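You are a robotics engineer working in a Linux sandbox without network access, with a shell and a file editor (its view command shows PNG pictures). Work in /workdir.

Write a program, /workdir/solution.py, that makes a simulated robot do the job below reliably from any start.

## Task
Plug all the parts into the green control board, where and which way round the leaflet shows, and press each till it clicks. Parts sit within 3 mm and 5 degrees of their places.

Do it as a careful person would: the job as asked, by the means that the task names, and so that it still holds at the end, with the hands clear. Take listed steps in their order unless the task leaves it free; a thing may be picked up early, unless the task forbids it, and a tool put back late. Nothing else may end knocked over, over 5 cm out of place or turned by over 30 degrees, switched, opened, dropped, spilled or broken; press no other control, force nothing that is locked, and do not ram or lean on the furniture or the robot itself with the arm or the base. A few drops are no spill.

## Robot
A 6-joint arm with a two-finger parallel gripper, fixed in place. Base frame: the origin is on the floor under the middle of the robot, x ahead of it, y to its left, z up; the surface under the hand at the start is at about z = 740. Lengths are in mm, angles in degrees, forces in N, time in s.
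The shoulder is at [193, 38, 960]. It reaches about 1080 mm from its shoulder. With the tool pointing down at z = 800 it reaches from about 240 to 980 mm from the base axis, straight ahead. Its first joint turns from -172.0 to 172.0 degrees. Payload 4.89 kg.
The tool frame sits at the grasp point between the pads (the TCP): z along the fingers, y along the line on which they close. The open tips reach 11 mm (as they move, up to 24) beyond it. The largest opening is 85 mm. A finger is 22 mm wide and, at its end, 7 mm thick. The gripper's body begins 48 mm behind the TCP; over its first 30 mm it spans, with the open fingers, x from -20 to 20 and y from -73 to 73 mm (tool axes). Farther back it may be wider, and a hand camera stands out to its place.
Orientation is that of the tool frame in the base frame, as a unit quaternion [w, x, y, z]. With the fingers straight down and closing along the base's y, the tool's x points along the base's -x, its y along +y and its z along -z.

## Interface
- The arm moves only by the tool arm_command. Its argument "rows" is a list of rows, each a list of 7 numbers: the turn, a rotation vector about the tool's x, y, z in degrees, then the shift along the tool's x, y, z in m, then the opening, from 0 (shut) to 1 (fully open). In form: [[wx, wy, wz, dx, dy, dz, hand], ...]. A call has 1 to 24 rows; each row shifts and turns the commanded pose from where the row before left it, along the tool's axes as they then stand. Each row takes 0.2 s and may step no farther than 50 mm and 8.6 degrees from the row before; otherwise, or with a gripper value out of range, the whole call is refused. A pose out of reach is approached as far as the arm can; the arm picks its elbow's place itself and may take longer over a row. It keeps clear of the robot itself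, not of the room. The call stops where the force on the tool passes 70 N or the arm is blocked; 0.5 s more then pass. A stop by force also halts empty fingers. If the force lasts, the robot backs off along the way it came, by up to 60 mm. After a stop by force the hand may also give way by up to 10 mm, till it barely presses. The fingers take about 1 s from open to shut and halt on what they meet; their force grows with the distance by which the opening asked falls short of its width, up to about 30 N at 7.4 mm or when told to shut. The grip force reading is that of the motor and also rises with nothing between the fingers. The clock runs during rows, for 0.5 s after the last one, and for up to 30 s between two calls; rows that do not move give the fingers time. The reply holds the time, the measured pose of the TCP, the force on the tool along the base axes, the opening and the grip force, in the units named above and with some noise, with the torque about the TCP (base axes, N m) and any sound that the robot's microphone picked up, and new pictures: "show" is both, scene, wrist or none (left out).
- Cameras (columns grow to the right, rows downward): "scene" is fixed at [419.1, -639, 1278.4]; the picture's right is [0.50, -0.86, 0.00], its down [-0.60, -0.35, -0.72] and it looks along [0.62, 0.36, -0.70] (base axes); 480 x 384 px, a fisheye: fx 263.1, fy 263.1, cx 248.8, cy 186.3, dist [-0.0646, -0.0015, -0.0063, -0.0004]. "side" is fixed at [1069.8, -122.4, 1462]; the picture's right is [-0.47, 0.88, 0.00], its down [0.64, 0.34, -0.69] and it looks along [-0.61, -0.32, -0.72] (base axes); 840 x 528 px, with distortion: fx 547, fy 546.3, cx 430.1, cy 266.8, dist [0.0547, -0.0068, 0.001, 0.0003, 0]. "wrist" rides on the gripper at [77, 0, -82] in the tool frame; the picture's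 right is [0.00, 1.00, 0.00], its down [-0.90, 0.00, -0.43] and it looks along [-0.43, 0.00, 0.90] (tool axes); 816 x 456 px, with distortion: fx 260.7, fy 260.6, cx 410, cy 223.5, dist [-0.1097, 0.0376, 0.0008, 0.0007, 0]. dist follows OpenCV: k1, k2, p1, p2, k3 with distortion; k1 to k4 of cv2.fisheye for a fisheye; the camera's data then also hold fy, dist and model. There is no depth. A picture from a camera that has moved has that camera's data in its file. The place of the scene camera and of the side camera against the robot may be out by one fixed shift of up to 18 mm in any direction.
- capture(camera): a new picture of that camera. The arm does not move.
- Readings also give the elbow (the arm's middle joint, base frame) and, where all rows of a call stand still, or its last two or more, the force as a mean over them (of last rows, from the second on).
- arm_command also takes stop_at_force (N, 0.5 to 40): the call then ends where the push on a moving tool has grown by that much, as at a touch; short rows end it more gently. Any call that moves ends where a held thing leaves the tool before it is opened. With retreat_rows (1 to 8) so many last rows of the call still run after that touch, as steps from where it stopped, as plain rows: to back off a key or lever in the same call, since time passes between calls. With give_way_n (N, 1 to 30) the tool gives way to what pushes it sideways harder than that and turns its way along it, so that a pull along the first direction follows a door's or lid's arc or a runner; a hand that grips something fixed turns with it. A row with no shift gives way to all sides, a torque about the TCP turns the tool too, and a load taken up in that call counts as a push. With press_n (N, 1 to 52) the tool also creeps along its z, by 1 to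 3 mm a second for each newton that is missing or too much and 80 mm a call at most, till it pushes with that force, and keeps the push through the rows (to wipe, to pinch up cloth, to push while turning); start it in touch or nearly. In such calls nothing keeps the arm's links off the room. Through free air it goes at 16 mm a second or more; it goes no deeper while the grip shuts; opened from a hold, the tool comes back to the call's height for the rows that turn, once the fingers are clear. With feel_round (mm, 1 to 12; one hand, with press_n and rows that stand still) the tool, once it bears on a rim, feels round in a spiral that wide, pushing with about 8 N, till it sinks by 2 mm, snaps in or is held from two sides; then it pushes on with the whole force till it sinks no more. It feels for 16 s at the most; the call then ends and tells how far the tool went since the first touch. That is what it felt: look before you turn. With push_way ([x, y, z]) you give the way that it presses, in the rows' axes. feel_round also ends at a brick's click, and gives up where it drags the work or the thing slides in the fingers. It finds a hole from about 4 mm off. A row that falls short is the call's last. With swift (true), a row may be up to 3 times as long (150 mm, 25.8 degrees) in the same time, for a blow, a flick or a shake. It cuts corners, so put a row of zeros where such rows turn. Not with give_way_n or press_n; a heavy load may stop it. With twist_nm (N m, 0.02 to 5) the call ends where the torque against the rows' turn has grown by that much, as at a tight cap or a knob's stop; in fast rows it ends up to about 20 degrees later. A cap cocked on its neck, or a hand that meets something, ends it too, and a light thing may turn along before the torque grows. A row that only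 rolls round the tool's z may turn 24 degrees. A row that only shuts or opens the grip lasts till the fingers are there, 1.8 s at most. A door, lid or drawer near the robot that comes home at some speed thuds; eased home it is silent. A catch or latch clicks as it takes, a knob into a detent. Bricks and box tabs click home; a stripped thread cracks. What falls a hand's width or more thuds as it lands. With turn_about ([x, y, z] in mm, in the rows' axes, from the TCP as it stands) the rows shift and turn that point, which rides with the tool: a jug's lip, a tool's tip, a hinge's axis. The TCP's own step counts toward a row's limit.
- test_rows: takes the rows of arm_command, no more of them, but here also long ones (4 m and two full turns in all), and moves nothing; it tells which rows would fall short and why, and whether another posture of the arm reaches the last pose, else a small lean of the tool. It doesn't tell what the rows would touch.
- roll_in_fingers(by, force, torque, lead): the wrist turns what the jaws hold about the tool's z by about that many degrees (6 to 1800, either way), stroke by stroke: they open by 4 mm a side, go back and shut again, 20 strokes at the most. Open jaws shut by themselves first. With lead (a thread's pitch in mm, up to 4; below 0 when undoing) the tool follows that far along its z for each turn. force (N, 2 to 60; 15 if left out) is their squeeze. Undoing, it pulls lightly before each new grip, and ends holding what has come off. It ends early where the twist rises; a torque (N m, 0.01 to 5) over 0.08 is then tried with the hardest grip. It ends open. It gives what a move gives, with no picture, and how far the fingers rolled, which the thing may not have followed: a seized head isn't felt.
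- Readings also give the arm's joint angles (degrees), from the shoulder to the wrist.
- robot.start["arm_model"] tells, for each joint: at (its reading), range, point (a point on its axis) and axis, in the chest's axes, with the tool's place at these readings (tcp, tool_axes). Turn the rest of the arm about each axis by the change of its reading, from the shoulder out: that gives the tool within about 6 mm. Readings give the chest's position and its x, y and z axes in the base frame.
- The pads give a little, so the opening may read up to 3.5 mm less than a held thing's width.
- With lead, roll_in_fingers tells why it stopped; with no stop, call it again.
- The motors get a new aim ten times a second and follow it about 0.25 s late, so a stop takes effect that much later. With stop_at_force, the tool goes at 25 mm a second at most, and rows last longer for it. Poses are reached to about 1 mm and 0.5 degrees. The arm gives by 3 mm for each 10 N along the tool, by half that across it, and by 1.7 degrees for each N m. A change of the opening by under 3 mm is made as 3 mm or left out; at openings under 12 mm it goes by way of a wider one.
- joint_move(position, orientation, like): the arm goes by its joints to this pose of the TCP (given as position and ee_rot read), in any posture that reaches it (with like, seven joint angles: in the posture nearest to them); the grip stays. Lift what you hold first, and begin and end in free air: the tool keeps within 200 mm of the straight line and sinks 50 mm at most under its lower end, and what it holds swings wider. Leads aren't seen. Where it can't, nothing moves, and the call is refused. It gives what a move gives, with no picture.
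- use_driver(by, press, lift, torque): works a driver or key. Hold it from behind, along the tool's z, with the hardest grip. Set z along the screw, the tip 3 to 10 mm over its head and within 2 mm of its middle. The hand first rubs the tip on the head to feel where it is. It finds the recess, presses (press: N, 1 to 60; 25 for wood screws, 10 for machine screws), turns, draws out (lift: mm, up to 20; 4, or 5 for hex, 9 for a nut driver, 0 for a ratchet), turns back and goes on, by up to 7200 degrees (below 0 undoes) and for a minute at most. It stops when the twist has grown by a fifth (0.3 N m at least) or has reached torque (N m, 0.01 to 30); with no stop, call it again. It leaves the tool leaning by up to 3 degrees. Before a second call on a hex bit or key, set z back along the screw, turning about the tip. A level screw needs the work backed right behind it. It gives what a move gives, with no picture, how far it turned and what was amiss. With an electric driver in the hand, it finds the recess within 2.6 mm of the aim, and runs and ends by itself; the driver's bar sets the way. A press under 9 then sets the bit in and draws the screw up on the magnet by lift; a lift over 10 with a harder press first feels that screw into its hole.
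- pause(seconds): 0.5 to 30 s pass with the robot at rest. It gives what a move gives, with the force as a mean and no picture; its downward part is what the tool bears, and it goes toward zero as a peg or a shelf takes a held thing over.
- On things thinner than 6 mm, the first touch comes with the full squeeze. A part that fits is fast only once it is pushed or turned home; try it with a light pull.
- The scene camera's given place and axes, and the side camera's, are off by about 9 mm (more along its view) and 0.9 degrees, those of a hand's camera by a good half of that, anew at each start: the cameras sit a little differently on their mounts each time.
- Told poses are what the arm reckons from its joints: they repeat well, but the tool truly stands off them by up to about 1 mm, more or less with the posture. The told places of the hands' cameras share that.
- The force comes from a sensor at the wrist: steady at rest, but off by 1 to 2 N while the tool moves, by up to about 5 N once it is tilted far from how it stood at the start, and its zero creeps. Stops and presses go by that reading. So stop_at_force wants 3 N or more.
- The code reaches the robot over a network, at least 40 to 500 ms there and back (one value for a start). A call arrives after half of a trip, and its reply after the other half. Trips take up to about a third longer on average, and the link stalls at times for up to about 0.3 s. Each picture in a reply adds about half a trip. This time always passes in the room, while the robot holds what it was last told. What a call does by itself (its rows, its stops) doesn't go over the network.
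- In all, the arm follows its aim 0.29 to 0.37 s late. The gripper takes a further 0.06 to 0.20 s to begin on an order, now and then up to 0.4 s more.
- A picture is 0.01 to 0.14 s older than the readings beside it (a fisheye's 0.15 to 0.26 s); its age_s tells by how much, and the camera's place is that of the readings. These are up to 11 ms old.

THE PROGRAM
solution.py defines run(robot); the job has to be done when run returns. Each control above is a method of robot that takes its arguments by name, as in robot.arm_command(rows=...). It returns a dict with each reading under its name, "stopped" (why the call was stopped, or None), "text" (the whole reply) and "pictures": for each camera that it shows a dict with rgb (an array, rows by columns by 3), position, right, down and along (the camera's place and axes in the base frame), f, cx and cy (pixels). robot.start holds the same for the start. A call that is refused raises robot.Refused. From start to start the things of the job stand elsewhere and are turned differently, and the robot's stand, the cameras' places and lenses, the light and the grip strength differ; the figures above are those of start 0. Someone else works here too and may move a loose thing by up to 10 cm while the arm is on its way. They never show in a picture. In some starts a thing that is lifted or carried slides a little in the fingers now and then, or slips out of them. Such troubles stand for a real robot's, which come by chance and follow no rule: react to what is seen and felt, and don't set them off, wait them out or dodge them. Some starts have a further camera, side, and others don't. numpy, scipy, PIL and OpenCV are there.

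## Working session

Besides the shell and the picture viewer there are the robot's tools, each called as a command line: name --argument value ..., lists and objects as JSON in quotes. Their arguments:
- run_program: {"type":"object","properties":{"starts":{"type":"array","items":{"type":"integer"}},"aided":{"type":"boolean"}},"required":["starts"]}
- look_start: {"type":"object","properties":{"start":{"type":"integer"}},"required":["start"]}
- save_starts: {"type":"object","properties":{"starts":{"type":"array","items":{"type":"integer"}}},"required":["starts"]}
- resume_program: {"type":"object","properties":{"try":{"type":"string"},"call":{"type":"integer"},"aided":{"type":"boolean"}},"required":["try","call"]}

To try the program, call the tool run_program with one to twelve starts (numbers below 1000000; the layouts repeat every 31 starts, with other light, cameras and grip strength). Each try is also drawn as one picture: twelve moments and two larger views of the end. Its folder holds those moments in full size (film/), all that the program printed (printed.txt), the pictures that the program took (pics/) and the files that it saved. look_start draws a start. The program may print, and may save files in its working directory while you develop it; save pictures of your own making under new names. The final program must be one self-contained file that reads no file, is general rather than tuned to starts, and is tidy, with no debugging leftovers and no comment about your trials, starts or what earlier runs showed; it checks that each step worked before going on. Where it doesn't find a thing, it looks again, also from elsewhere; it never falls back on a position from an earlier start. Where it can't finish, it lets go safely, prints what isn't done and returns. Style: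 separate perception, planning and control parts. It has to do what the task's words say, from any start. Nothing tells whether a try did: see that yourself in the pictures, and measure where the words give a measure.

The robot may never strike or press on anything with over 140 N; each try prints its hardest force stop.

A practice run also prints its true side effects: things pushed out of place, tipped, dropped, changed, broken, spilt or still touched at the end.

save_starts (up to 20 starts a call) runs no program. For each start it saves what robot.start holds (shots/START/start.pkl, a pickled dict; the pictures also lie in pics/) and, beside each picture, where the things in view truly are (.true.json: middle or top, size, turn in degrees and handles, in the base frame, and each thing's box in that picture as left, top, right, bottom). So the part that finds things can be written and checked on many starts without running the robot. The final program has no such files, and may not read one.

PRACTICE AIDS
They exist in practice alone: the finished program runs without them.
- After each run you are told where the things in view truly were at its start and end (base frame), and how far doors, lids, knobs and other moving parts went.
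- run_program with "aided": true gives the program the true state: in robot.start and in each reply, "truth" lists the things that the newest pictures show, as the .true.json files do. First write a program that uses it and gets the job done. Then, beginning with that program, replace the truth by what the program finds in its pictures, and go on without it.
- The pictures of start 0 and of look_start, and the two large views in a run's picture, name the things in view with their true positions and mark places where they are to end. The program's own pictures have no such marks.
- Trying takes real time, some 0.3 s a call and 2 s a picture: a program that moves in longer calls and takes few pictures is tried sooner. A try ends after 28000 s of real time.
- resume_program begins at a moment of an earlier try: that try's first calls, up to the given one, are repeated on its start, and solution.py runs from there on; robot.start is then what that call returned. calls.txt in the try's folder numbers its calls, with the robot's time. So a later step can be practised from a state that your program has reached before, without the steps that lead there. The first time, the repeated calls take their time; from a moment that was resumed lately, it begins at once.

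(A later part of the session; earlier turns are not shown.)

```bash
cd /workdir; wc -l src/*.py; cat src/0_head.py src/a_geometry.py src/b_models.py
```

```text
    25 src/0_head.py
   212 src/a_geometry.py
   265 src/b_models.py
   792 src/c_perception.py
   504 src/d_planning.py
   733 src/e_control.py
  2531 total
"""Plug the thirteen parts into the control board, in the order and the way round of the leaflet.

The parts of this file build on each other from top to bottom:

  Geometry    poses, convex solids and the camera's lens
  Models      the parts, the board, the holder, the leaflet and the hand, as solids
  Perception  finds those models in pictures of the wrist camera, and calibrates that camera
  Planning    arm kinematics, grasps, regrasps, viewpoints and paths
  Control     moves the arm, and carries out the job with a check after every step

Lengths are in mm and angles in degrees. A pose is a 4 x 4 matrix.
"""

from collections import Counter
from dataclasses import dataclass, field, replace
from functools import cache, cached_property
from itertools import product

import cv2
import numpy as np
from numpy.linalg import norm
from scipy.spatial import ConvexHull
from scipy.spatial.transform import Rotation


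# ======================================================================================
# Geometry: poses, convex solids, the camera
# ======================================================================================

UP = np.array([0.0, 0.0, 1.0])


def pose(rotation, position=(0, 0, 0)):
    out = np.eye(4)
    out[:3, :3], out[:3, 3] = rotation, position
    return out


def shift(x=0.0, y=0.0, z=0.0):
    return pose(np.eye(3), (x, y, z))


def turn(axis, degrees):
    """A turn about "x", "y" or "z"; a stack of poses for an array of angles."""
    i, j = {"x": (1, 2), "y": (2, 0), "z": (0, 1)}[axis]
    angles = np.radians(degrees)
    out = np.tile(np.eye(4), (*np.shape(angles), 1, 1))
    out[..., i, i] = out[..., j, j] = np.cos(angles)
    out[..., j, i], out[..., i, j] = np.sin(angles), -np.sin(angles)
    return out


def turned_about(point, rotation):
    return shift(*point) @ rotation @ shift(*-np.asarray(point))


def twist(vector):
    """Pose from a rotation vector (degrees) followed by a shift (mm)."""
    return pose(cv2.Rodrigues(np.radians(np.asarray(vector[:3], float)))[0], vector[3:6])


def untwist(transform):
    angles = Rotation.from_matrix(transform[:3, :3]).as_rotvec()
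    return np.r_[np.degrees(angles), transform[:3, 3]]


def inverse(transform):
    rotation = transform[:3, :3].T
    return pose(rotation, -rotation @ transform[:3, 3])


def apply(transform, points):
    return np.asarray(points, float) @ transform[:3, :3].T + transform[:3, 3]


def spread(transforms, points):
    """The points as each of several poses places them."""
    return points @ transforms[:, :3, :3].transpose(0, 2, 1) + transforms[:, None, :3, 3]


def blend(start, end, share):
    """The pose that lies this share of the straight way from start to end."""
    return start @ twist(untwist(inverse(start) @ end) * share)


def gap(first, second):
    """Distance (mm) and angle (degrees) between two poses."""
    step = untwist(inverse(first) @ second)
    return norm(step[3:]), norm(step[:3])


def unit(vectors):
    vectors = np.asarray(vectors, float)
    return vectors / np.maximum(norm(vectors, axis=-1, keepdims=True), 1e-9)


def heading(vector):
    return float(np.degrees(np.arctan2(vector[1], vector[0])))


def angle_between(first, second):
    return np.degrees(np.arccos(np.clip((unit(first) * unit(second)).sum(-1), -1, 1)))


def solve_robustly(residuals, start, rounds=8, scale=2.0, exact=0):
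    """Gauss-Newton on whitened residuals; but for the last exact ones, outliers count less."""
    values = np.array(start, float)
    for _ in range(rounds):
        error = residuals(values)
        jacobian = np.array([(residuals(values + 1e-3 * axis) - error) / 1e-3
                             for axis in np.eye(len(values))])
        weights = 1 / np.sqrt(1 + (error / scale) ** 2)
        weights[len(weights) - exact:] = 1
        weighted = jacobian * weights
        step = np.linalg.solve(weighted @ jacobian.T + 1e-6 * np.eye(len(values)), -weighted @ error)
        values += step
        if np.abs(step).max() < 2e-3:
            break
    return values


class Solid:
    """A convex solid of one colour, spanned between two polygons with as many corners."""

    def __init__(self, lower, upper, colour):
        self.lower, self.upper = np.array(lower, float), np.array(upper, float)
        self.colour = colour
        self.corners = np.vstack([self.lower, self.upper])

    def moved(self, transform):
        return Solid(apply(transform, self.lower), apply(transform, self.upper), self.colour)

    def planes(self):
        lower, upper = self.lower, self.upper
        caps = [np.cross(ring[1] - ring[0], ring[2] - ring[1]) for ring in (lower, upper)]
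        normals = unit(np.vstack([np.cross(np.roll(lower, -1, 0) - lower, upper - lower), *caps]))
        anchors = np.vstack([lower, lower[:1], upper[:1]])
        normals *= np.sign(((anchors - self.corners.mean(0)) * normals).sum(1))[:, None]
        return np.c_[normals, (normals * anchors).sum(1)]

    def edges(self):
        starts = np.vstack([self.lower, self.upper, self.lower])
        ends = np.vstack([np.roll(self.lower, -1, 0), np.roll(self.upper, -1, 0), self.upper])
        return starts, ends


def box(length, width, z0, z1, colour, x=0.0, y=0.0, taper=0.0):
    """An upright box; its lower face is drawn in by taper on every side (the upper if negative)."""
    signs = np.array([(-1, -1), (1, -1), (1, 1), (-1, 1)])
    rings = [np.c_[signs * (length / 2 - inset, width / 2 - inset) + (x, y), np.full(4, z)]
             for z, inset in ((z0, max(taper, 0)), (z1, max(-taper, 0)))]
    return Solid(*rings, colour)


def cylinder(diameter, z0, z1, colour, x=0.0, y=0.0, taper=0.0):
    sides = 20 if diameter > 8 else 10
    angles = (np.arange(sides) + 0.5) * 2 * np.pi / sides
    circle = np.c_[np.cos(angles), np.sin(angles)] * (1 + (np.pi / sides) ** 2 / 3)
    rings = [np.c_[circle * (diameter / 2 - inset) + (x, y), np.full(sides, z)]
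             for z, inset in ((z0, max(taper, 0)), (z1, max(-taper, 0)))]
    return Solid(*rings, colour)


class Shape:
    """A union of convex solids that can be ray-cast and measured against."""

    def __init__(self, solids, spacing=1.3):
        self.solids, self.spacing = list(solids), spacing
        planes = [solid.planes() for solid in self.solids]
        self.planes = np.vstack(planes).astype(np.float32)
        self.firsts = np.cumsum([0] + [len(p) for p in planes[:-1]])
        self.colours = np.array([COLOURS.index(solid.colour) for solid in self.solids])
        self.corners = np.vstack([solid.corners for solid in self.solids])
        self.low, self.high = self.corners.min(0), self.corners.max(0)
        self.middle = (self.low + self.high) / 2
        self.radius = norm(self.corners - self.middle, axis=1).max()

    @cached_property
    def edge_samples(self):
        """Points along all edges, and the edges' directions there."""
        points, tangents = [], []
        for solid in self.solids:
            for start, end in zip(*solid.edges()):
                count = int(round(norm(end - start) / self.spacing))
                shares = (np.arange(count) + 0.5) / max(count, 1)
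                points.append(start + shares[:, None] * (end - start))
                tangents.append(np.tile(unit(end - start), (count, 1)))
        return np.vstack(points), np.vstack(tangents)

    def cast(self, origin, rays):
        """Distance to the first hit of each unit ray (inf if none), and the solid that it hits."""
        slope = self.planes[:, :3] @ np.asarray(rays, np.float32).T
        slope[slope == 0] = 1e-9
        reach = (self.planes[:, 3] - self.planes[:, :3] @ np.float32(origin))[:, None] / slope
        enter = np.maximum.reduceat(np.where(slope < 0, reach, -np.inf), self.firsts)
        leave = np.minimum.reduceat(np.where(slope > 0, reach, np.inf), self.firsts)
        enter[(enter > leave) | (enter < 0)] = np.inf
        return enter.min(0), enter.argmin(0)

    def distance(self, points):
        """A lower bound of each point's distance from the shape; negative inside."""
        heights = self.planes[:, :3] @ np.asarray(points, np.float32).T - self.planes[:, 3:]
        return np.maximum.reduceat(heights, self.firsts).min(0)


class Lens:
    """Projection of a pinhole camera with OpenCV distortion, or of a fisheye."""

    def __init__(self, picture):
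        self.focal = np.array([picture["f"], picture.get("fy", picture["f"])], float)
        self.centre = np.array([picture["cx"], picture["cy"]], float)
        self.dist = np.array(picture.get("dist", np.zeros(5)), float)
        self.fisheye = picture.get("model") == "fisheye"
        self.size = np.array(picture["rgb"].shape[1::-1])

    def _distort(self, flat):
        r2 = (flat ** 2).sum(-1, keepdims=True)
        if self.fisheye:
            radius = np.sqrt(r2) + 1e-9
            angle = np.arctan(radius)
            return flat / radius * angle * np.polyval(np.r_[self.dist[3::-1], 1], angle ** 2)
        k1, k2, p1, p2, k3 = np.r_[self.dist, 0][:5]
        skew = 2 * (flat * (p2, p1)).sum(-1, keepdims=True)
        return flat * (1 + r2 * (k1 + r2 * (k2 + r2 * k3)) + skew) + r2 * (p2, p1)

    def project(self, points):
        """Pixels of points in camera axes; those behind or far aside land outside the picture."""
        flat = points[..., :2] / np.maximum(points[..., 2:], 1e-3)
        wide = (flat ** 2).sum(-1, keepdims=True) > (30 if self.fisheye else 4.5)
        return np.where(wide, -1e3, self._distort(np.clip(flat, -6, 6)) * self.focal + self.centre)

    def rays(self, pixels):
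        target = (np.asarray(pixels, float) - self.centre) / self.focal
        flat = target.copy()
        for _ in range(12):
            flat += 0.8 * (target - self._distort(flat))
        return unit(np.concatenate([flat, np.ones_like(flat[..., :1])], -1))


# ======================================================================================
# Models: what the things of the job look like, and where the leaflet puts them
# ======================================================================================

PALETTE = {  # under a light in which the bench top reads (120, 120, 120)
    "table": (120, 120, 120), "wood": (138, 102, 68), "pcb": (24, 68, 37),
    "black": (35, 34, 35), "white": (176, 173, 167), "silver": (130, 126, 125),
    "orange": (180, 80, 30), "red": (168, 34, 32), "green": (52, 120, 58),
    "teal": (36, 108, 114), "yellow": (162, 135, 28), "gold": (120, 86, 22),
    "blue": (22, 40, 84), "purple": (70, 35, 82)}
COLOURS = list(PALETTE)

BENCH_HEIGHT = 740.0     # a first guess; it is measured along with the board
BOARD_HEIGHT = 18.0      # of the circuit board's top over the bench
RIM_HEIGHT = 7.6         # of the highest sockets over the circuit board
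WORK_RADIUS = 430.0      # loose parts are looked for this far round the board


@dataclass(eq=False)
class Kind:
    """A kind of part. Its frame has the board's axes when seated, and the origin at its foot."""

    name: str
    solids: list
    seats: list               # origins in the board's frame
    mark: tuple               # colours of which at least one shows from any side
    symmetry: int = 1         # so many turns about z look and fit the same
    entry: float = 7.0        # it first meets its socket this far above its seat
    pockets: tuple = ()       # origins in the holder's frame

    @cached_property
    def shape(self):
        return Shape(self.solids)

    @cached_property
    def twins(self):
        return [turn("z", 360 * step / self.symmetry) for step in range(self.symmetry)]

    @cached_property
    def mass_centre(self):
        volumes = [ConvexHull(solid.corners).volume for solid in self.solids]
        return np.average([solid.corners.mean(0) for solid in self.solids], 0, volumes)

    @cached_property
    def rests(self):
        """The ways it can lie on the plane z = 0: (pose, tilt that tips it over), best first."""
        corners = self.shape.corners - self.mass_centre
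        found = []
        for *down, offset in ConvexHull(corners).equations:
            rotation = Rotation.align_vectors([(0, 0, -1)], [down])[0].as_matrix()
            lying = corners @ rotation.T
            footprint = ConvexHull(lying[lying[:, 2] < offset + 0.15, :2], qhull_options="QJ")
            tipping = np.degrees(np.arctan2(-footprint.equations[:, 2].max(), -offset))
            found.append((shift(z=-offset) @ pose(rotation) @ shift(*-self.mass_centre), tipping))
        rests = []
        for rest, tipping in sorted(found, key=lambda item: -item[1]):
            if tipping > 4 and all((rest @ twin)[2, :3] @ other[2, :3] < 0.99
                                   for other, _ in rests for twin in self.twins):
                rests.append((rest, tipping))
        return rests

    @cached_property
    def steady_rests(self):
        """Those on one of its square faces, from which it doesn't tip easily."""
        return [(rest, tipping) for rest, tipping in self.rests
                if tipping > 13 and np.abs(rest[2, :3]).max() > 0.995]


def module(length, width, colour, rail, rail_y):
    """A small circuit board on two rails; the back one is the shorter, which keys it."""
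    return [box(length, width, 8.5, 10.1, colour), box(rail, 1.8, 0, 8.5, "black", y=-rail_y),
            box(rail - 5, 1.8, 0, 8.5, "black", y=rail_y)]


def eye(x):
    return cylinder(16, -5.4, 7, "silver").moved(shift(x, 0, 18.5) @ turn("x", 90))


KINDS = [  # in the order of the leaflet's steps
    Kind("processor module", [
        *module(45.7, 19.7, "blue", 42.4, 8.2), box(9.7, 8.7, 10.1, 15.2, "silver", x=-19.7),
        *[box(37.8, 2.4, 10.1, 18.3, "black", y=y) for y in (-8.6, 8.6)],
        cylinder(3, 10.1, 12.3, "white", x=15),
        box(7.9, 7.9, 10.1, 11.1, "black").moved(shift(3) @ turn("z", 45))],
        seats=[(-14, 0, 0)], mark=("blue", "black")),
    Kind("motor driver", [
        *module(23.7, 17.8, "purple", 20.4, 7.2), box(13.9, 17, 10.1, 21, "silver", x=-4),
        cylinder(6.3, 10.1, 16.8, "yellow", x=7.9)],
        seats=[(40, 0, 0), (78, 0, 0)], mark=("purple",)),
    Kind("radio module", [
        *module(29.7, 17.8, "black", 26.4, 7.2), cylinder(5.9, 10.1, 25.6, "gold", x=-10),
        *[box(21.8, 2.2, 10.1, 18, "black", y=y) for y in (-7.8, 7.8)],
        box(13.8, 11.7, 10.1, 12.8, "silver", x=5.1)],
        seats=[(-74, 0, 0)], mark=("black",)),
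    Kind("relay", [box(18.8, 15.2, 6.6, 22.3, "orange"), box(17, 13, 0, 6.6, "black")],
         seats=[(42, 48, 0), (78, 48, 0)], mark=("orange",), symmetry=2),
    Kind("terminal block", [
        box(20.6, 12.7, 8.2, 19.7, "green"), box(20, 7.1, 0, 8.2, "green"),
        *[solid for x in (-7.5, -2.5, 2.5, 7.5) for solid in (
            cylinder(2.9, 19.7, 19.75, "silver", x), box(2.7, 12.8, 11.8, 14.5, "pcb", x))]],
        seats=[(-76, 48, 0), (-36, 48, 0)], mark=("green",), symmetry=2, entry=8.5,
        pockets=((-75, 0, 5), (-25, 0, 5))),
    Kind("blade fuse", [
        box(18.8, 4.7, 7, 19.7, "red"), *[box(5.3, 0.8, 0, 7, "silver", x) for x in (-4.65, 4.65)]],
        seats=[(3, 48, 0)], mark=("red",), symmetry=2, pockets=((20, 0, 5),)),
    Kind("display module", [
        *module(39.6, 29.6, "pcb", 36.4, 13.2), box(39.5, 21.6, 10.1, 18.5, "white", y=-4),
        box(34, 17, 18.5, 18.6, "black", y=-4), box(39.6, 2.4, 10.1, 18.3, "black", y=13.6)],
        seats=[(-28, -44, 0)], mark=("black",)),
    Kind("buzzer", [
        cylinder(18.8, 6, 16.8, "black"), cylinder(13, 0, 6, "black"),
        cylinder(3, 16.8, 16.9, "gold")],
        seats=[(-78, -46, 0)], mark=("black",), symmetry=20),
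    Kind("distance sensor", [
        box(45, 1.5, 8.5, 28.6, "teal", y=6.1), box(12, 5.4, 0, 12, "white", y=1.5),
        eye(-13), eye(13)],
        seats=[(70, -46, 0)], mark=("teal",), entry=8.5, pockets=((78, -1.5, 5),)),
    Kind("speed knob", [
        cylinder(19.3, 0, 15.7, "yellow"), cylinder(19.3, 15.7, 16.9, "yellow", taper=-1.2),
        cylinder(6.4, -0.05, 0, "black")],
        seats=[(22, -46, 8)], mark=("yellow",), symmetry=20, entry=13.0)]

BOARD = Shape([
    box(200, 140, -1.6, 0, "pcb"), box(220, 160, -BOARD_HEIGHT, -11, "silver"),
    *[box(24.2, 11.2, 0, 7.6, "green", x, 48) for x in (-76, -36)],
    *[box(21, 17.1, 0, 6, "black", x, 48) for x in (42, 78)],
    *[box(length - 2.5 * (1 + side), 5.8, 0, 6, "black", x, y + side * rail_y)
      for x, y, length, rail_y in ((-74, 0, 30.3, 7.2), (-14, 0, 46.3, 8.2), (40, 0, 24.3, 7.2),
                                   (78, 0, 24.3, 7.2), (-28, -44, 40.3, 13.2))
      for side in (-1, 1)],
    box(21.2, 7.7, 0, 6.6, "black", 3, 48), box(16.3, 9.5, 0, 7.6, "white", 70, -44.5),
    cylinder(17, 0, 5.5, "black", -78, -46), box(12, 12, 0, 7, "pcb", 22, -46),
    cylinder(6, 7, 19.5, "silver", 22, -46),
    *[cylinder(5.5, 0, 2, "silver", x, y) for x in (-95, 95) for y in (-65, 65)]], spacing=4)

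LABELS = [  # the white print on the board: text and middle
    ("MOTOR", -75.70, 32.52), ("MOTOR", -35.90, 32.52), ("FUSE", 3.00, 32.48),
    ("RELAY", 41.78, 32.39), ("RELAY", 77.55, 32.39), ("RADIO", -73.79, -15.22),
    ("CPU", -14.10, -15.24), ("DRIVER", 39.69, -15.13), ("DRIVER", 77.45, -15.14),
    ("BUZZER", -77.72, -60.70), ("SPEED", 21.74, -62.33), ("RANGE", 69.41, -58.78)]

HOLDER = Shape([box(219, 39.5, 0, 5, "white")] + [
    solid for x, length, width, top in ((-75, 21, 8, 10.6), (-25, 21, 8, 10.6),
                                        (20, 20.7, 7.1, 15.8), (78, 14.2, 8.2, 11.2))
    for solid in (box(length + 6, width + 6, 5, top, "white", x),
                  box(length, width, top, top + 0.05, "table", x))], spacing=2.5)
POCKET_ENTRY = 11.0      # a part first meets the holder this far above its place there

# The leaflet's frame: the middle of its lower edge, with y pointing away from the board.
LEAFLET_WIDTH, LEAFLET_TOP = 420.0, 270.0
LEAFLET = [box(LEAFLET_WIDTH + 30, 300, 0, 10 * step + 10, "white", y=146 + 5 * step)
           for step in range(int(LEAFLET_TOP / 10))]
NEIGHBOURS = [  # room left for whatever stands beside and behind it, and for the wall
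    *[box(500, 400, 0, 70, "table", x, -200) for x in (-650, 650)],
    *[box(600, 400, 0, LEAFLET_TOP, "table", x, 230) for x in (-620, 620)],
    box(1900, 400, 0, 2000, "table", y=480)]

CAMERA = shift(76.8, 0, -81.7) @ turn("y", -25.5) @ turn("z", 90)  # in the frame of the tool
FULL_OPENING = 85.0
PAD_WIDTH, PAD_LENGTH = 22.0, 37.5


def fingertip(opening):
    """How far the tips reach beyond the TCP: the fingers swing on an arc."""
    return np.sqrt(57.5 ** 2 - (np.asarray(opening) / 2 - 5.7) ** 2) - 33.2


def lowest_tip(tool, opening):
    """The height of the lowest corner of the fingers' pads."""
    pad = finger(opening)[0].corners
    return apply(tool, np.vstack([pad, pad * (1, -1, 1)]))[:, 2].min()


def finger(opening):
    """The finger on the side of the tool's +y, with its links."""
    def link(start, end, width, thickness):
        across = unit(np.subtract(end, start))[::-1] * (1, -1) * thickness / 2
        ring = np.array([start - across, start + across, end + across, end - across])
        return Solid(*[np.c_[np.full(4, x), ring] for x in (-width / 2, width / 2)], "black")

    y, z = opening / 2, fingertip(opening)
    return [box(PAD_WIDTH, 6.6, z - PAD_LENGTH, z, "black", y=y + 3.3),
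            link((y + 10, z - 7), (y + 10, z - 40), 14, 8),
            link((y + 7, z - 46), (y + 31, z - 51), 27, 13),
            link((13.2, -77.5), (y + 7.5, z - 44.5), 39, 12),
            link((y + 25.5, z - 51), (0.17 * y + 55, -63 - 0.56 * y), 27, 12)]


PALM = [box(40, 75, -100, -50, "black"), cylinder(76, -150, -92, "black"),
        box(16, 40, -130, -85, "black", x=-43)]
CAMERA_BODY = box(28, 28, -28, 2, "black").moved(CAMERA)


@dataclass(eq=False)
class Part:
    """A part as it is believed to lie, and the views that showed it there."""

    kind: Kind
    pose: np.ndarray
    views: list = field(default_factory=list)
    verdict: object = None

    @property
    def middle(self):
        return apply(self.pose, self.kind.shape.middle)


@dataclass
class Scene:
    """All that is known of the workplace. Poses are in the robot's base frame."""

    board: np.ndarray = None
    leaflet: np.ndarray = None
    holder: np.ndarray = None
    loose: list = field(default_factory=list)
    seated: list = field(default_factory=list)      # (kind, seat)
    tried: list = field(default_factory=list)       # grasps that haven't got the part in yet
    edges: list = field(default_factory=list)       # of the bench: (normal, offset, overhang)
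    clutter: np.ndarray = None                      # points over leads and other low things
    bench_points: np.ndarray = None                 # a grid over what is surely bench

    @property
    def bench(self):
        """A frame on the bench top, under the board."""
        return self.board @ shift(z=-BOARD_HEIGHT)

    @property
    def unfitted(self):
        """The kinds of which a socket is still empty."""
        return [kind for kind in KINDS if self.free_seats(kind)]

    def free_seats(self, kind):
        return [seat for seat in kind.seats if (kind, seat) not in self.seated]

    def seat_under(self, part):
        """The free seat in whose socket the part stands the right way round, if any."""
        for seat, twin in product(self.free_seats(part.kind), part.kind.twins):
            miss = untwist(inverse(self.board @ shift(*seat)) @ part.pose @ twin)
            if norm(miss[:3]) < 12 and norm(miss[3:5]) < 2.2 and miss[5] < part.kind.entry - 2.5:
                return seat
        return None

    def things(self, without=None):
        """(shape, pose) of the board, the holder and the parts."""
        things = [(BOARD, self.board)]
        things += [(kind.shape, self.board @ shift(*seat)) for kind, seat in self.seated]
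        things += [(part.kind.shape, part.pose) for part in self.loose if part is not without]
        return things + ([] if self.holder is None else [(HOLDER, self.holder)])

    def obstacles(self, without=None):
        solids = [solid.moved(at) for shape, at in self.things(without) for solid in shape.solids]
        if self.leaflet is not None:
            solids += [solid.moved(self.leaflet) for solid in LEAFLET + NEIGHBOURS]
        return solids

    def is_open(self, points):
        """Which points lie over the bench, and neither under the leaflet nor among its neighbours."""
        local = apply(inverse(self.leaflet), points)
        x, y = np.abs(local[..., 0]), local[..., 1]
        is_open = (x < 440) & (y < np.where(x < LEAFLET_WIDTH / 2 + 20, 0, 60))
        for normal, offset, overhang in self.edges:
            is_open &= points @ normal < offset + overhang
        return is_open
```

```bash
cd /workdir; sed -n 1,420p src/c_perception.py
```

```text
# ======================================================================================
# Perception: colours and outlines of the models, matched against pictures
# ======================================================================================

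MISMATCH = 5.0           # the most that one pixel of the wrong colour can cost
SHADES = {"table": (0.4, 0.2), "wood": (0.4, 0.25), "black": (1.4, 0.3), "silver": (0.8, 0.35),
          "white": (0.45, 0.2)}  # spread of the log of the brightness, downward and upward
GROUND = [COLOURS.index("table"), COLOURS.index("wood")]


@cache
def colour_table():
    """How unlikely each colour of the palette is to look like this, in any shade and glare."""
    levels = ((np.arange(64, dtype=np.float32) + 0.5) / 4) ** 2
    seen = np.stack(np.meshgrid(levels, levels, levels, indexing="ij"), -1)
    level = seen.mean(-1)
    tint = seen - level[..., None]
    table = np.empty((*level.shape, len(COLOURS)), np.float32)
    for index, (name, colour) in enumerate(PALETTE.items()):
        own_level, own_tint = np.mean(colour), np.subtract(colour, np.mean(colour))
        shade = level / own_level
        if norm(own_tint) > 12:
            shade = np.clip(tint @ own_tint / (own_tint @ own_tint), 0.02, shade)
        elif name == "black":
            shade = np.minimum(shade, 1.1)
        darker, lighter = SHADES.get(name, (0.65, 0.22))
        misfit = norm(tint - shade[..., None] * own_tint, axis=-1) / (2.0 + 0.03 * level)
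        table[..., index] = (misfit ** 2 / 2 + (level - shade * own_level) / 18
                             + (np.log(shade) / np.where(shade < 1, darker, lighter)) ** 2 / 2)
    return np.minimum(table, MISMATCH)


def colour_costs(colours):
    cells = (np.sqrt(colours.clip(0, 255)) * 4).astype(int)
    return colour_table()[cells[..., 0], cells[..., 1], cells[..., 2]]


class Camera:
    """What is learnt of a camera: how it truly sits on its mount, and its colour balance."""

    def __init__(self):
        self.correction = np.eye(4)
        self.gain = np.array([0.85, 0.95, 0.88])

    def view(self, picture, opening=None, scene=None):
        view = View(self, picture, opening)
        if scene is not None and scene.board is not None:
            self._balance(view, scene)
        burnt = (view.rgb.max(-1) > 248) & (view.rgb.min(-1) > 205)
        view.rgb *= np.float32(self.gain)
        view.rgb[burnt] = view.rgb[burnt].max(-1, keepdims=True)
        return view

    def _balance(self, view, scene):
        """Set the gains so that the bench round the board looks as in the palette."""
        points = np.array(list(product(range(-300, 301, 6), range(-300, 301, 6), [0])))
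        points = apply(scene.bench, points[(np.abs(points) > (125, 95, 0)).any(1)])
        if scene.leaflet is not None:
            points = points[apply(inverse(scene.leaflet), points)[:, 1] < -10]
        colours, seen = view.sample(points[None])
        balanced = colours[seen] * self.gain
        grey = colours[seen][np.ptp(balanced, axis=1) < 0.22 * balanced.mean(1)]
        if len(grey) > 150:
            level = grey.mean(1)
            usual = np.abs(level / np.percentile(level, 62) - 1) < 0.07
            self.gain = np.divide(PALETTE["table"], np.median(grey[usual], 0))


class View:
    """One picture with its camera's pose; for the wrist camera, with the hand masked out."""

    def __init__(self, camera, picture, opening):
        self.camera, self.lens = camera, Lens(picture)
        self.rgb = picture["rgb"].astype(np.float32)
        left, _, right = np.linalg.svd(np.array([picture[k] for k in ("right", "down", "along")]).T)
        self.told = pose(left @ right, picture["position"])
        self.free = np.zeros(self.rgb.shape[:2], np.uint8)
        self.free[2:-2, 2:-2] = 1
        if opening is not None:
            fingers = finger(opening)
            for solid in [*fingers, *[s.moved(turn("z", 180)) for s in fingers], *PALM[:1]]:
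                pixels = self.pixels(apply(self.tool, Shape([solid], 4).edge_samples[0]))
                pixels = pixels[pixels[:, 0] > -1e3]
                if len(pixels):
                    cv2.fillConvexPoly(self.free, cv2.convexHull(np.int32(pixels + 0.5)), 0)
            self.free = cv2.erode(self.free, np.ones((3, 3), np.uint8))

    @property
    def pose(self):
        return self.told @ self.camera.correction

    @property
    def tool(self):
        return self.told @ inverse(CAMERA)

    @property
    def origin(self):
        return self.pose[:3, 3]

    def pixels(self, points):
        return self.lens.project(apply(inverse(self.pose), points))

    def read(self, pixels):
        """Colours at a grid of pixels, and which of them show the room and not the hand."""
        columns, rows = np.float32(pixels[..., 0]), np.float32(pixels[..., 1])
        return (cv2.remap(self.rgb, columns, rows, cv2.INTER_CUBIC).clip(0),
                cv2.remap(self.free, columns, rows, cv2.INTER_NEAREST) > 0)

    def sample(self, points):
        return self.read(self.pixels(points))

    def flat(self, frame, half_size, cell):
        """The picture laid onto the frame's plane z = 0: rows run along its y, columns along x."""
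        x, y = np.meshgrid(*[np.arange(-round(half / cell), round(half / cell) + 1) * cell
                             for half in np.broadcast_to(half_size, 2)])
        return self.sample(apply(frame, np.stack([x, y, 0 * x], -1)))

    def shows(self, point, radius):
        """The share of a level ring round the point that is in view."""
        angles = np.linspace(0, 2 * np.pi, 12, endpoint=False)
        return self.sample((point + radius * np.c_[np.cos(angles), np.sin(angles), 0 * angles])[None])[1].mean()

    def resolution(self, point):
        return self.lens.focal[0] / norm(point - self.origin)


def first_hits(things, origin, points):
    """For the rays through the points: the distance to the nearest thing, and its colour."""
    rays = unit(points - origin)
    depths, colours = np.full(len(rays), np.inf), np.full(len(rays), GROUND[0])
    for shape, at in things:
        centre = apply(at, shape.middle) - origin
        near = np.flatnonzero(norm(np.cross(rays, centre), axis=1) < shape.radius)
        if len(near):
            depth, solid = shape.cast(apply(inverse(at), origin), rays[near] @ at[:3, :3])
            closer = depth < depths[near]
            depths[near[closer]], colours[near[closer]] = depth[closer], shape.colours[solid[closer]]
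    return depths, colours


def hidden(points, view, things, depth):
    """Which points lie more than depth behind one of the things."""
    return first_hits(things, view.origin, points)[0] < norm(points - view.origin, axis=1) - depth


# ---- flat things: the board, the leaflet and the holder ----

def mosaic(views, frame, half_size, cell, feature):
    """The mean over the views of a feature of the colours on a plane; 0 where none shows it."""
    total, count = 0.0, 1e-6
    for view in views:
        colours, seen = view.flat(frame, half_size, cell)
        total, count = total + feature(colours) * seen[..., None], count + seen[..., None]
    return np.float32(total / count)


def match_flat(image, template, cell, yaws, x_range, y_range):
    """The best score of a template on a mosaic, and its pose there, turned about the middle."""
    middle = (np.array(image.shape[1::-1]) - 1) / 2
    half = (np.array(template.shape[1::-1]) - 1) / 2
    low = np.array([x_range[0], y_range[0]]) / cell - half
    size = np.int32(np.array([x_range[1], y_range[1]]) / cell + half - low + 1)
    best = (-np.inf, None)
    for yaw in yaws:
        rotation = turn("z", yaw)[:2, :2]
        turned = cv2.warpAffine(image, np.c_[rotation, middle + rotation @ low], size,
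                                flags=cv2.INTER_LINEAR | cv2.WARP_INVERSE_MAP)
        _, score, _, where = cv2.minMaxLoc(cv2.matchTemplate(turned, template, cv2.TM_CCORR))
        if score > best[0]:
            best = (score, turn("z", yaw) @ shift(*(low + half + where) * cell))
    return best


def top_view(shape, half_size, cell):
    """The colour of the shape at each cell, seen from above; the bench's where it isn't."""
    x, y = np.meshgrid(*[np.arange(-round(h / cell), round(h / cell) + 1) * cell for h in half_size])
    _, colours = first_hits([(shape, np.eye(4))], np.array([0, 0, 5e3]), np.c_[x.flat, y.flat, 0 * x.ravel()])
    return colours.reshape(x.shape)


def share(mask):
    return np.float32(mask / mask.sum())


def brightness(colours):
    """Log of the brightness of grey things, as against the bench; 0 for coloured ones."""
    level = colours.mean(-1, keepdims=True) + 1
    grey = np.ptp(colours, axis=-1, keepdims=True) < 0.22 * level
    return np.log(level / PALETTE["table"][0]).clip(-0.5, 0.45) * grey


def find_boards(views, centre, reach):
    """(score, pose) of what looks like the board within reach of a point, best first."""
    def green_and_dark(colours):
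        red, green, blue = np.moveaxis(colours + 8, -1, 0)
        greenness = np.clip((green / np.maximum(red, 0.9 * blue) - 1.12) / 0.25, 0, 1)
        return np.stack([greenness, -np.log(green / 70).clip(-0.9, 0.2)], -1)

    cell = 3.0
    frame = shift(*centre[:2], BENCH_HEIGHT + BOARD_HEIGHT)
    image = mosaic(views, frame, reach + 200, cell, green_and_dark)
    colours = top_view(BOARD, (135, 105), cell)
    print_, sockets = (colours == COLOURS.index(name) for name in ("pcb", "black"))
    round_it = np.isin(colours, [GROUND[0], COLOURS.index("silver")])
    template = np.dstack([share(print_) - share(round_it), share(sockets) - share(print_)])
    density = cv2.blur(image[..., 0], (45, 45)) - cv2.blur(image[..., 0], (101, 101))
    found = []
    for _ in range(4):
        _, _, _, where = cv2.minMaxLoc(density)
        cv2.circle(density, where, 45, -1.0, -1)
        window = np.dstack([cv2.getRectSubPix(np.ascontiguousarray(layer), (141, 141), where)
                            for layer in np.moveaxis(image, -1, 0)])
        score, at = match_flat(window, template, cell, range(0, 360, 3), (-45, 45), (-45, 45))
        found.append((score, frame @ shift(*(np.array(where) - (len(image) - 1) / 2) * cell) @ at))
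    return sorted(found, key=lambda item: -item[0])


def find_leaflet(views, scene):
    """Score and pose of the leaflet, by its long white lower edge that faces the board."""
    cell = 3.0
    x, y = np.meshgrid(np.arange(-80, 81) * cell, np.arange(-24, 25) * cell)
    across = np.abs(x) < LEAFLET_WIDTH / 2
    template = (share(across & (y > 0) & (y < 14)) - share(across & (y < 0) & (y > -14))
                + 0.5 * share(across & (y > 45)) - 0.5 * share(across & (y < -14) & (y > -40))
                + 0.15 * share(across & (y > 0) & (y < 25)) - 0.15 * share(~across & (y > 0) & (y < 25)))
    image = mosaic(views, scene.bench, 540, cell, brightness)
    score, at = match_flat(image, template, cell, np.arange(0, 360, 1.5), (-150, 150), (90, 300))
    return score, scene.bench @ at


def find_holder(views, scene):
    """Score and pose of the white holder strip, with its x along the leaflet's."""
    cell = 2.0
    frame = scene.leaflet.copy()
    frame[:3, 3] = scene.bench[:3, 3] + (0, 0, 5)
    x, y = np.meshgrid(np.arange(-62, 63) * cell, np.arange(-17, 18) * cell)
    inside = (np.abs(x) < HOLDER.high[0]) & (np.abs(y) < HOLDER.high[1])
    ends = np.abs(x) > HOLDER.high[0] - 14
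    template = (share(inside) - share(~inside)
                + 0.3 * share(inside & ends) - 0.3 * share(~inside & ends & (np.abs(y) < 20)))
    image = mosaic(views, frame, 440, cell, brightness)
    rows, columns = np.mgrid[:len(image), :len(image)] * cell - 440
    points = apply(frame, np.stack([columns, rows, 0 * rows], -1))
    image[apply(inverse(scene.leaflet), points)[..., 1] > -10] = 0
    image[(np.abs(apply(inverse(scene.board), points)[..., :2]) < (112, 82)).all(-1)] = 0
    score, at = match_flat(image, template, cell, np.arange(-90, 90, 1.5), (-240, 240), (-300, 300))
    return score, frame @ at @ shift(z=-5)


def find_bench_edges(views, scene):
    """(normal, offset, overhang) of the lines at which the bench ends.

    Parts may lie up to the overhang beyond one: farther where a wooden table adjoins the bench.
    """
    def surfaces(colours):
        bench, wood = np.moveaxis(colour_costs(colours)[..., GROUND] < 2, -1, 0)
        return np.stack([0.5 - bench, wood], -1)

    cell, reach, band = 5.0, 560, 6
    votes = mosaic(views, scene.bench, reach, cell, surfaces).reshape(-1, 2)
    steps = np.arange(-reach, reach + 1, cell)
    points = apply(scene.bench, [(x, y, 0) for y, x in product(steps, steps)])
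    counted = scene.is_open(points)
    points, votes = points[counted], votes[counted]
    normals = turn("z", np.arange(0, 360, 1.0))[:, :3, 0]
    edges = []
    for _ in range(3):
        rings = np.int32((normals @ (points - scene.bench[:3, 3]).T).clip(0, reach) / cell)
        beyond, area = (np.array([np.bincount(row, weights, len(steps))[::-1].cumsum()[::-1] for row in rings])
                        for weights in (votes[:, 0], np.abs(votes[:, 0])))
        lengths = 2 * cell / band * (beyond - np.maximum(np.roll(beyond, band, 1), np.roll(beyond, -band, 1)))
        lengths[(beyond < 0.3 * area) | (np.abs(np.arange(len(steps)) * cell - 300) > 190)] = 0
        best, ring = np.unravel_index(lengths.argmax(), lengths.shape)
        if lengths.max() < 150:
            break
        outside = rings[best] >= ring
        edges.append((normals[best], normals[best] @ scene.bench[:3, 3] + ring * cell,
                      110.0 if votes[outside, 1].mean() > 0.5 else 15.0))
        points, votes = points[~outside], votes[~outside]
    return edges


# ---- the board's print, which fixes its pose and the camera's mount ----

LETTER_WIDTHS = {"I": 0.278, "M": 0.833, **dict.fromkeys("FLTZ", 0.611),
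                 **dict.fromkeys("EPSVY", 0.667), **dict.fromkeys("ABCDNRU", 0.722),
                 **dict.fromkeys("GO", 0.778)}
PRINT_CELL = 0.25


@cache
def print_template(text):
    """The text in bold capitals, in the cells and the row order of View.flat."""
    em, fine = 7.55, 16
    width, height, stroke = sum(LETTER_WIDTHS[c] for c in text) * em, 0.688 * em, 0.135 * em
    size = np.round((np.array([width, height]) / 2 + 1.5) / PRINT_CELL).astype(int) * 2 + 1
    canvas = np.zeros(size[::-1] * int(fine * PRINT_CELL), np.uint8)
    left = -width / 2
    for letter in text:
        glyph = cv2.putText(np.zeros((400, 400), np.uint8), letter, (50, 300),
                            cv2.FONT_HERSHEY_SIMPLEX, 10, 255)
        dots = np.argwhere(glyph)[:, ::-1]
        dots = (dots - dots.min(0) + 0.5) / (np.ptp(dots, axis=0) + 1)
        advance = LETTER_WIDTHS[letter] * em
        inset = (0.015 if letter in "AVYT" else 0.055) * em + stroke / 2
        dots = dots * (advance - 2 * inset, stroke - height) + (left + inset, (height - stroke) / 2)
        for dot in dots * fine + np.array(canvas.shape[::-1]) / 2 - 0.5:
            cv2.circle(canvas, np.int32(dot * 16), int(stroke * fine * 8), 255, -1, shift=4)
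        left += advance
    return cv2.GaussianBlur(np.float32(cv2.resize(canvas, size, interpolation=cv2.INTER_AREA)), (0, 0), 1)


def read_labels(view, board, reach, things=()):
    """Points of the board's print, in its frame, and the pixels at which the view shows them."""
    points, pixels = [], []
    for text, x, y in LABELS:
        template = print_template(text)
        half = (np.array(template.shape[::-1]) - 1) / 2 * PRINT_CELL
        frame = board @ shift(x, y)
        outline = apply(frame, list(product(np.linspace(1.5 - half[0], half[0] - 1.5, 7), (-2, 2), [0])))
        clear = (view.sample(outline[None])[1] & ~hidden(outline, view, things, 2)).mean()
        if view.resolution(frame[:3, 3]) < 0.9 or clear < 0.3:
            continue
        patch = view.flat(frame, half + reach, PRINT_CELL)[0][..., 0].copy()
        scores = cv2.matchTemplate(patch, template, cv2.TM_CCOEFF_NORMED)
        _, score, _, (column, row) = cv2.minMaxLoc(scores)
        inside = 0 < column < scores.shape[1] - 1 and 0 < row < len(scores) - 1
        if inside and score > (0.68 if clear == 1 else 0.8):
            peak = np.add((column, row), (vertex(*scores[row, column - 1:column + 2]),
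                                          vertex(*scores[row - 1:row + 2, column])))
            points.append((x, y, 0))
            pixels.append(view.pixels(apply(frame, [*(peak * PRINT_CELL - reach), 0])))
    return np.reshape(points, (-1, 3)), np.reshape(pixels, (-1, 2))


def vertex(before, peak, after):
    """Where a parabola through three values, one step apart, has its top."""
    return 0.5 * (before - after) / np.minimum(before + after - 2 * peak, -1e-9)


def register_board(views, board, reach, things, calibrate=False):
    """The board's pose from its print, and how many labels agree.

    To calibrate is to find the board's height and the camera's mount as well.
    """
    camera, height = views[0].camera, board[2, 3]
    for radius in (reach, 2.0):
        sightings = [(view, *read_labels(view, board, radius, things)) for view in views]
        agreeing = sum(len(points) for _, points, _ in sightings)
        if not agreeing:
            break

        def misses(values):
            at, mount = board @ twist([0, 0, *values[:4]]), camera.correction
            if calibrate:
                mount = twist(values[4:])
            return np.vstack([view.lens.project(apply(inverse(view.told @ mount) @ at, points)) - pixels
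                              for view, points, pixels in sightings])

        doubts = [reach / 5, reach, reach] + ([10, 0.7, 0.7, 0.7, 6, 6, 8] if calibrate else [0.7])
        start = np.r_[np.zeros(4), untwist(camera.correction)][:len(doubts)]
        values = solve_robustly(lambda v: np.r_[misses(v).ravel() / 0.3, v / doubts], start, 20,
                                exact=len(doubts))
        agreeing = int((norm(misses(values), axis=1) < 1.5).sum())
        board = board @ twist([0, 0, *values[:4]])
        if calibrate:
            camera.correction, height = twist(values[4:]), board[2, 3]
    return shift(z=height - board[2, 3]) @ board, agreeing


# ---- solid things: poses from colours, then from outlines ----

@dataclass
class Trace:
    """Points on a shape's edges, and what a view shows of those edges."""

    points: np.ndarray       # in the shape's frame
    pixels: np.ndarray       # where the edge was found
    normals: np.ndarray      # of the edge in the picture
    weights: np.ndarray      # how clearly it was found
    contrasts: np.ndarray    # how clearly it should show

    def misses(self, lens, shape_in_camera):
        return ((lens.project(apply(shape_in_camera, self.points)) - self.pixels) * self.normals).sum(1)


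def trace_outline(shape, at, view, reach, things):
    """Look for the shape's visible colour edges up to reach pixels aside of where they should be."""
    origin = apply(inverse(at), view.origin)
    points, tangents = shape.edge_samples
    sights = points - origin
    sides = np.cross(tangents, unit(sights))
    keep = (norm(sides, axis=1) > 0.3) & (shape.cast(origin, unit(sights))[0] > norm(sights, axis=1) - 0.15)
    points, tangents, sides = points[keep], tangents[keep], unit(sides[keep])
    colours = []
    for side in (-0.25, 0.25):
        depth, solid = shape.cast(origin, unit(points + side * sides - origin))
        colours.append(np.where(np.isfinite(depth), shape.colours[solid], -1))
    world = apply(at, points)
    keep = (colours[0] != colours[1]) & ~hidden(world, view, things, 4)
    keep &= view.sample(world[None])[1][0] if len(world) else False
    if not keep.any():
        return Trace(*[np.zeros((0, *size)) for size in ([3], [2], [2], [], [])])
    points, colours = points[keep], np.array(colours)[:, keep]
    pixels = view.pixels(world[keep])
    along = unit(view.pixels(apply(at, points + 0.1 * tangents[keep])) - pixels)
    normals = along[:, ::-1] * (-1, 1)
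    aside = view.pixels(apply(at, points + 0.1 * sides[keep])) - pixels
    normals *= np.sign((aside * normals).sum(1))[:, None]

    steps = np.arange(-reach - 2, reach + 2.1, 0.5)
    lines = pixels[:, None] + steps[:, None] * normals[:, None]
    profile = np.mean([view.read(lines + step * along[:, None])[0] for step in (-0.8, 0, 0.8)], 0)
    slope = norm(profile[:, 2:] - profile[:, :-2], axis=-1)
    slope = (slope[:, 1:-3] + 2 * slope[:, 2:-2] + slope[:, 3:-1]) / 4
    likeness = np.exp(-0.5 * colour_costs(profile))
    rows = np.arange(len(points))
    inner = likeness[rows, :, colours.max(0)]
```

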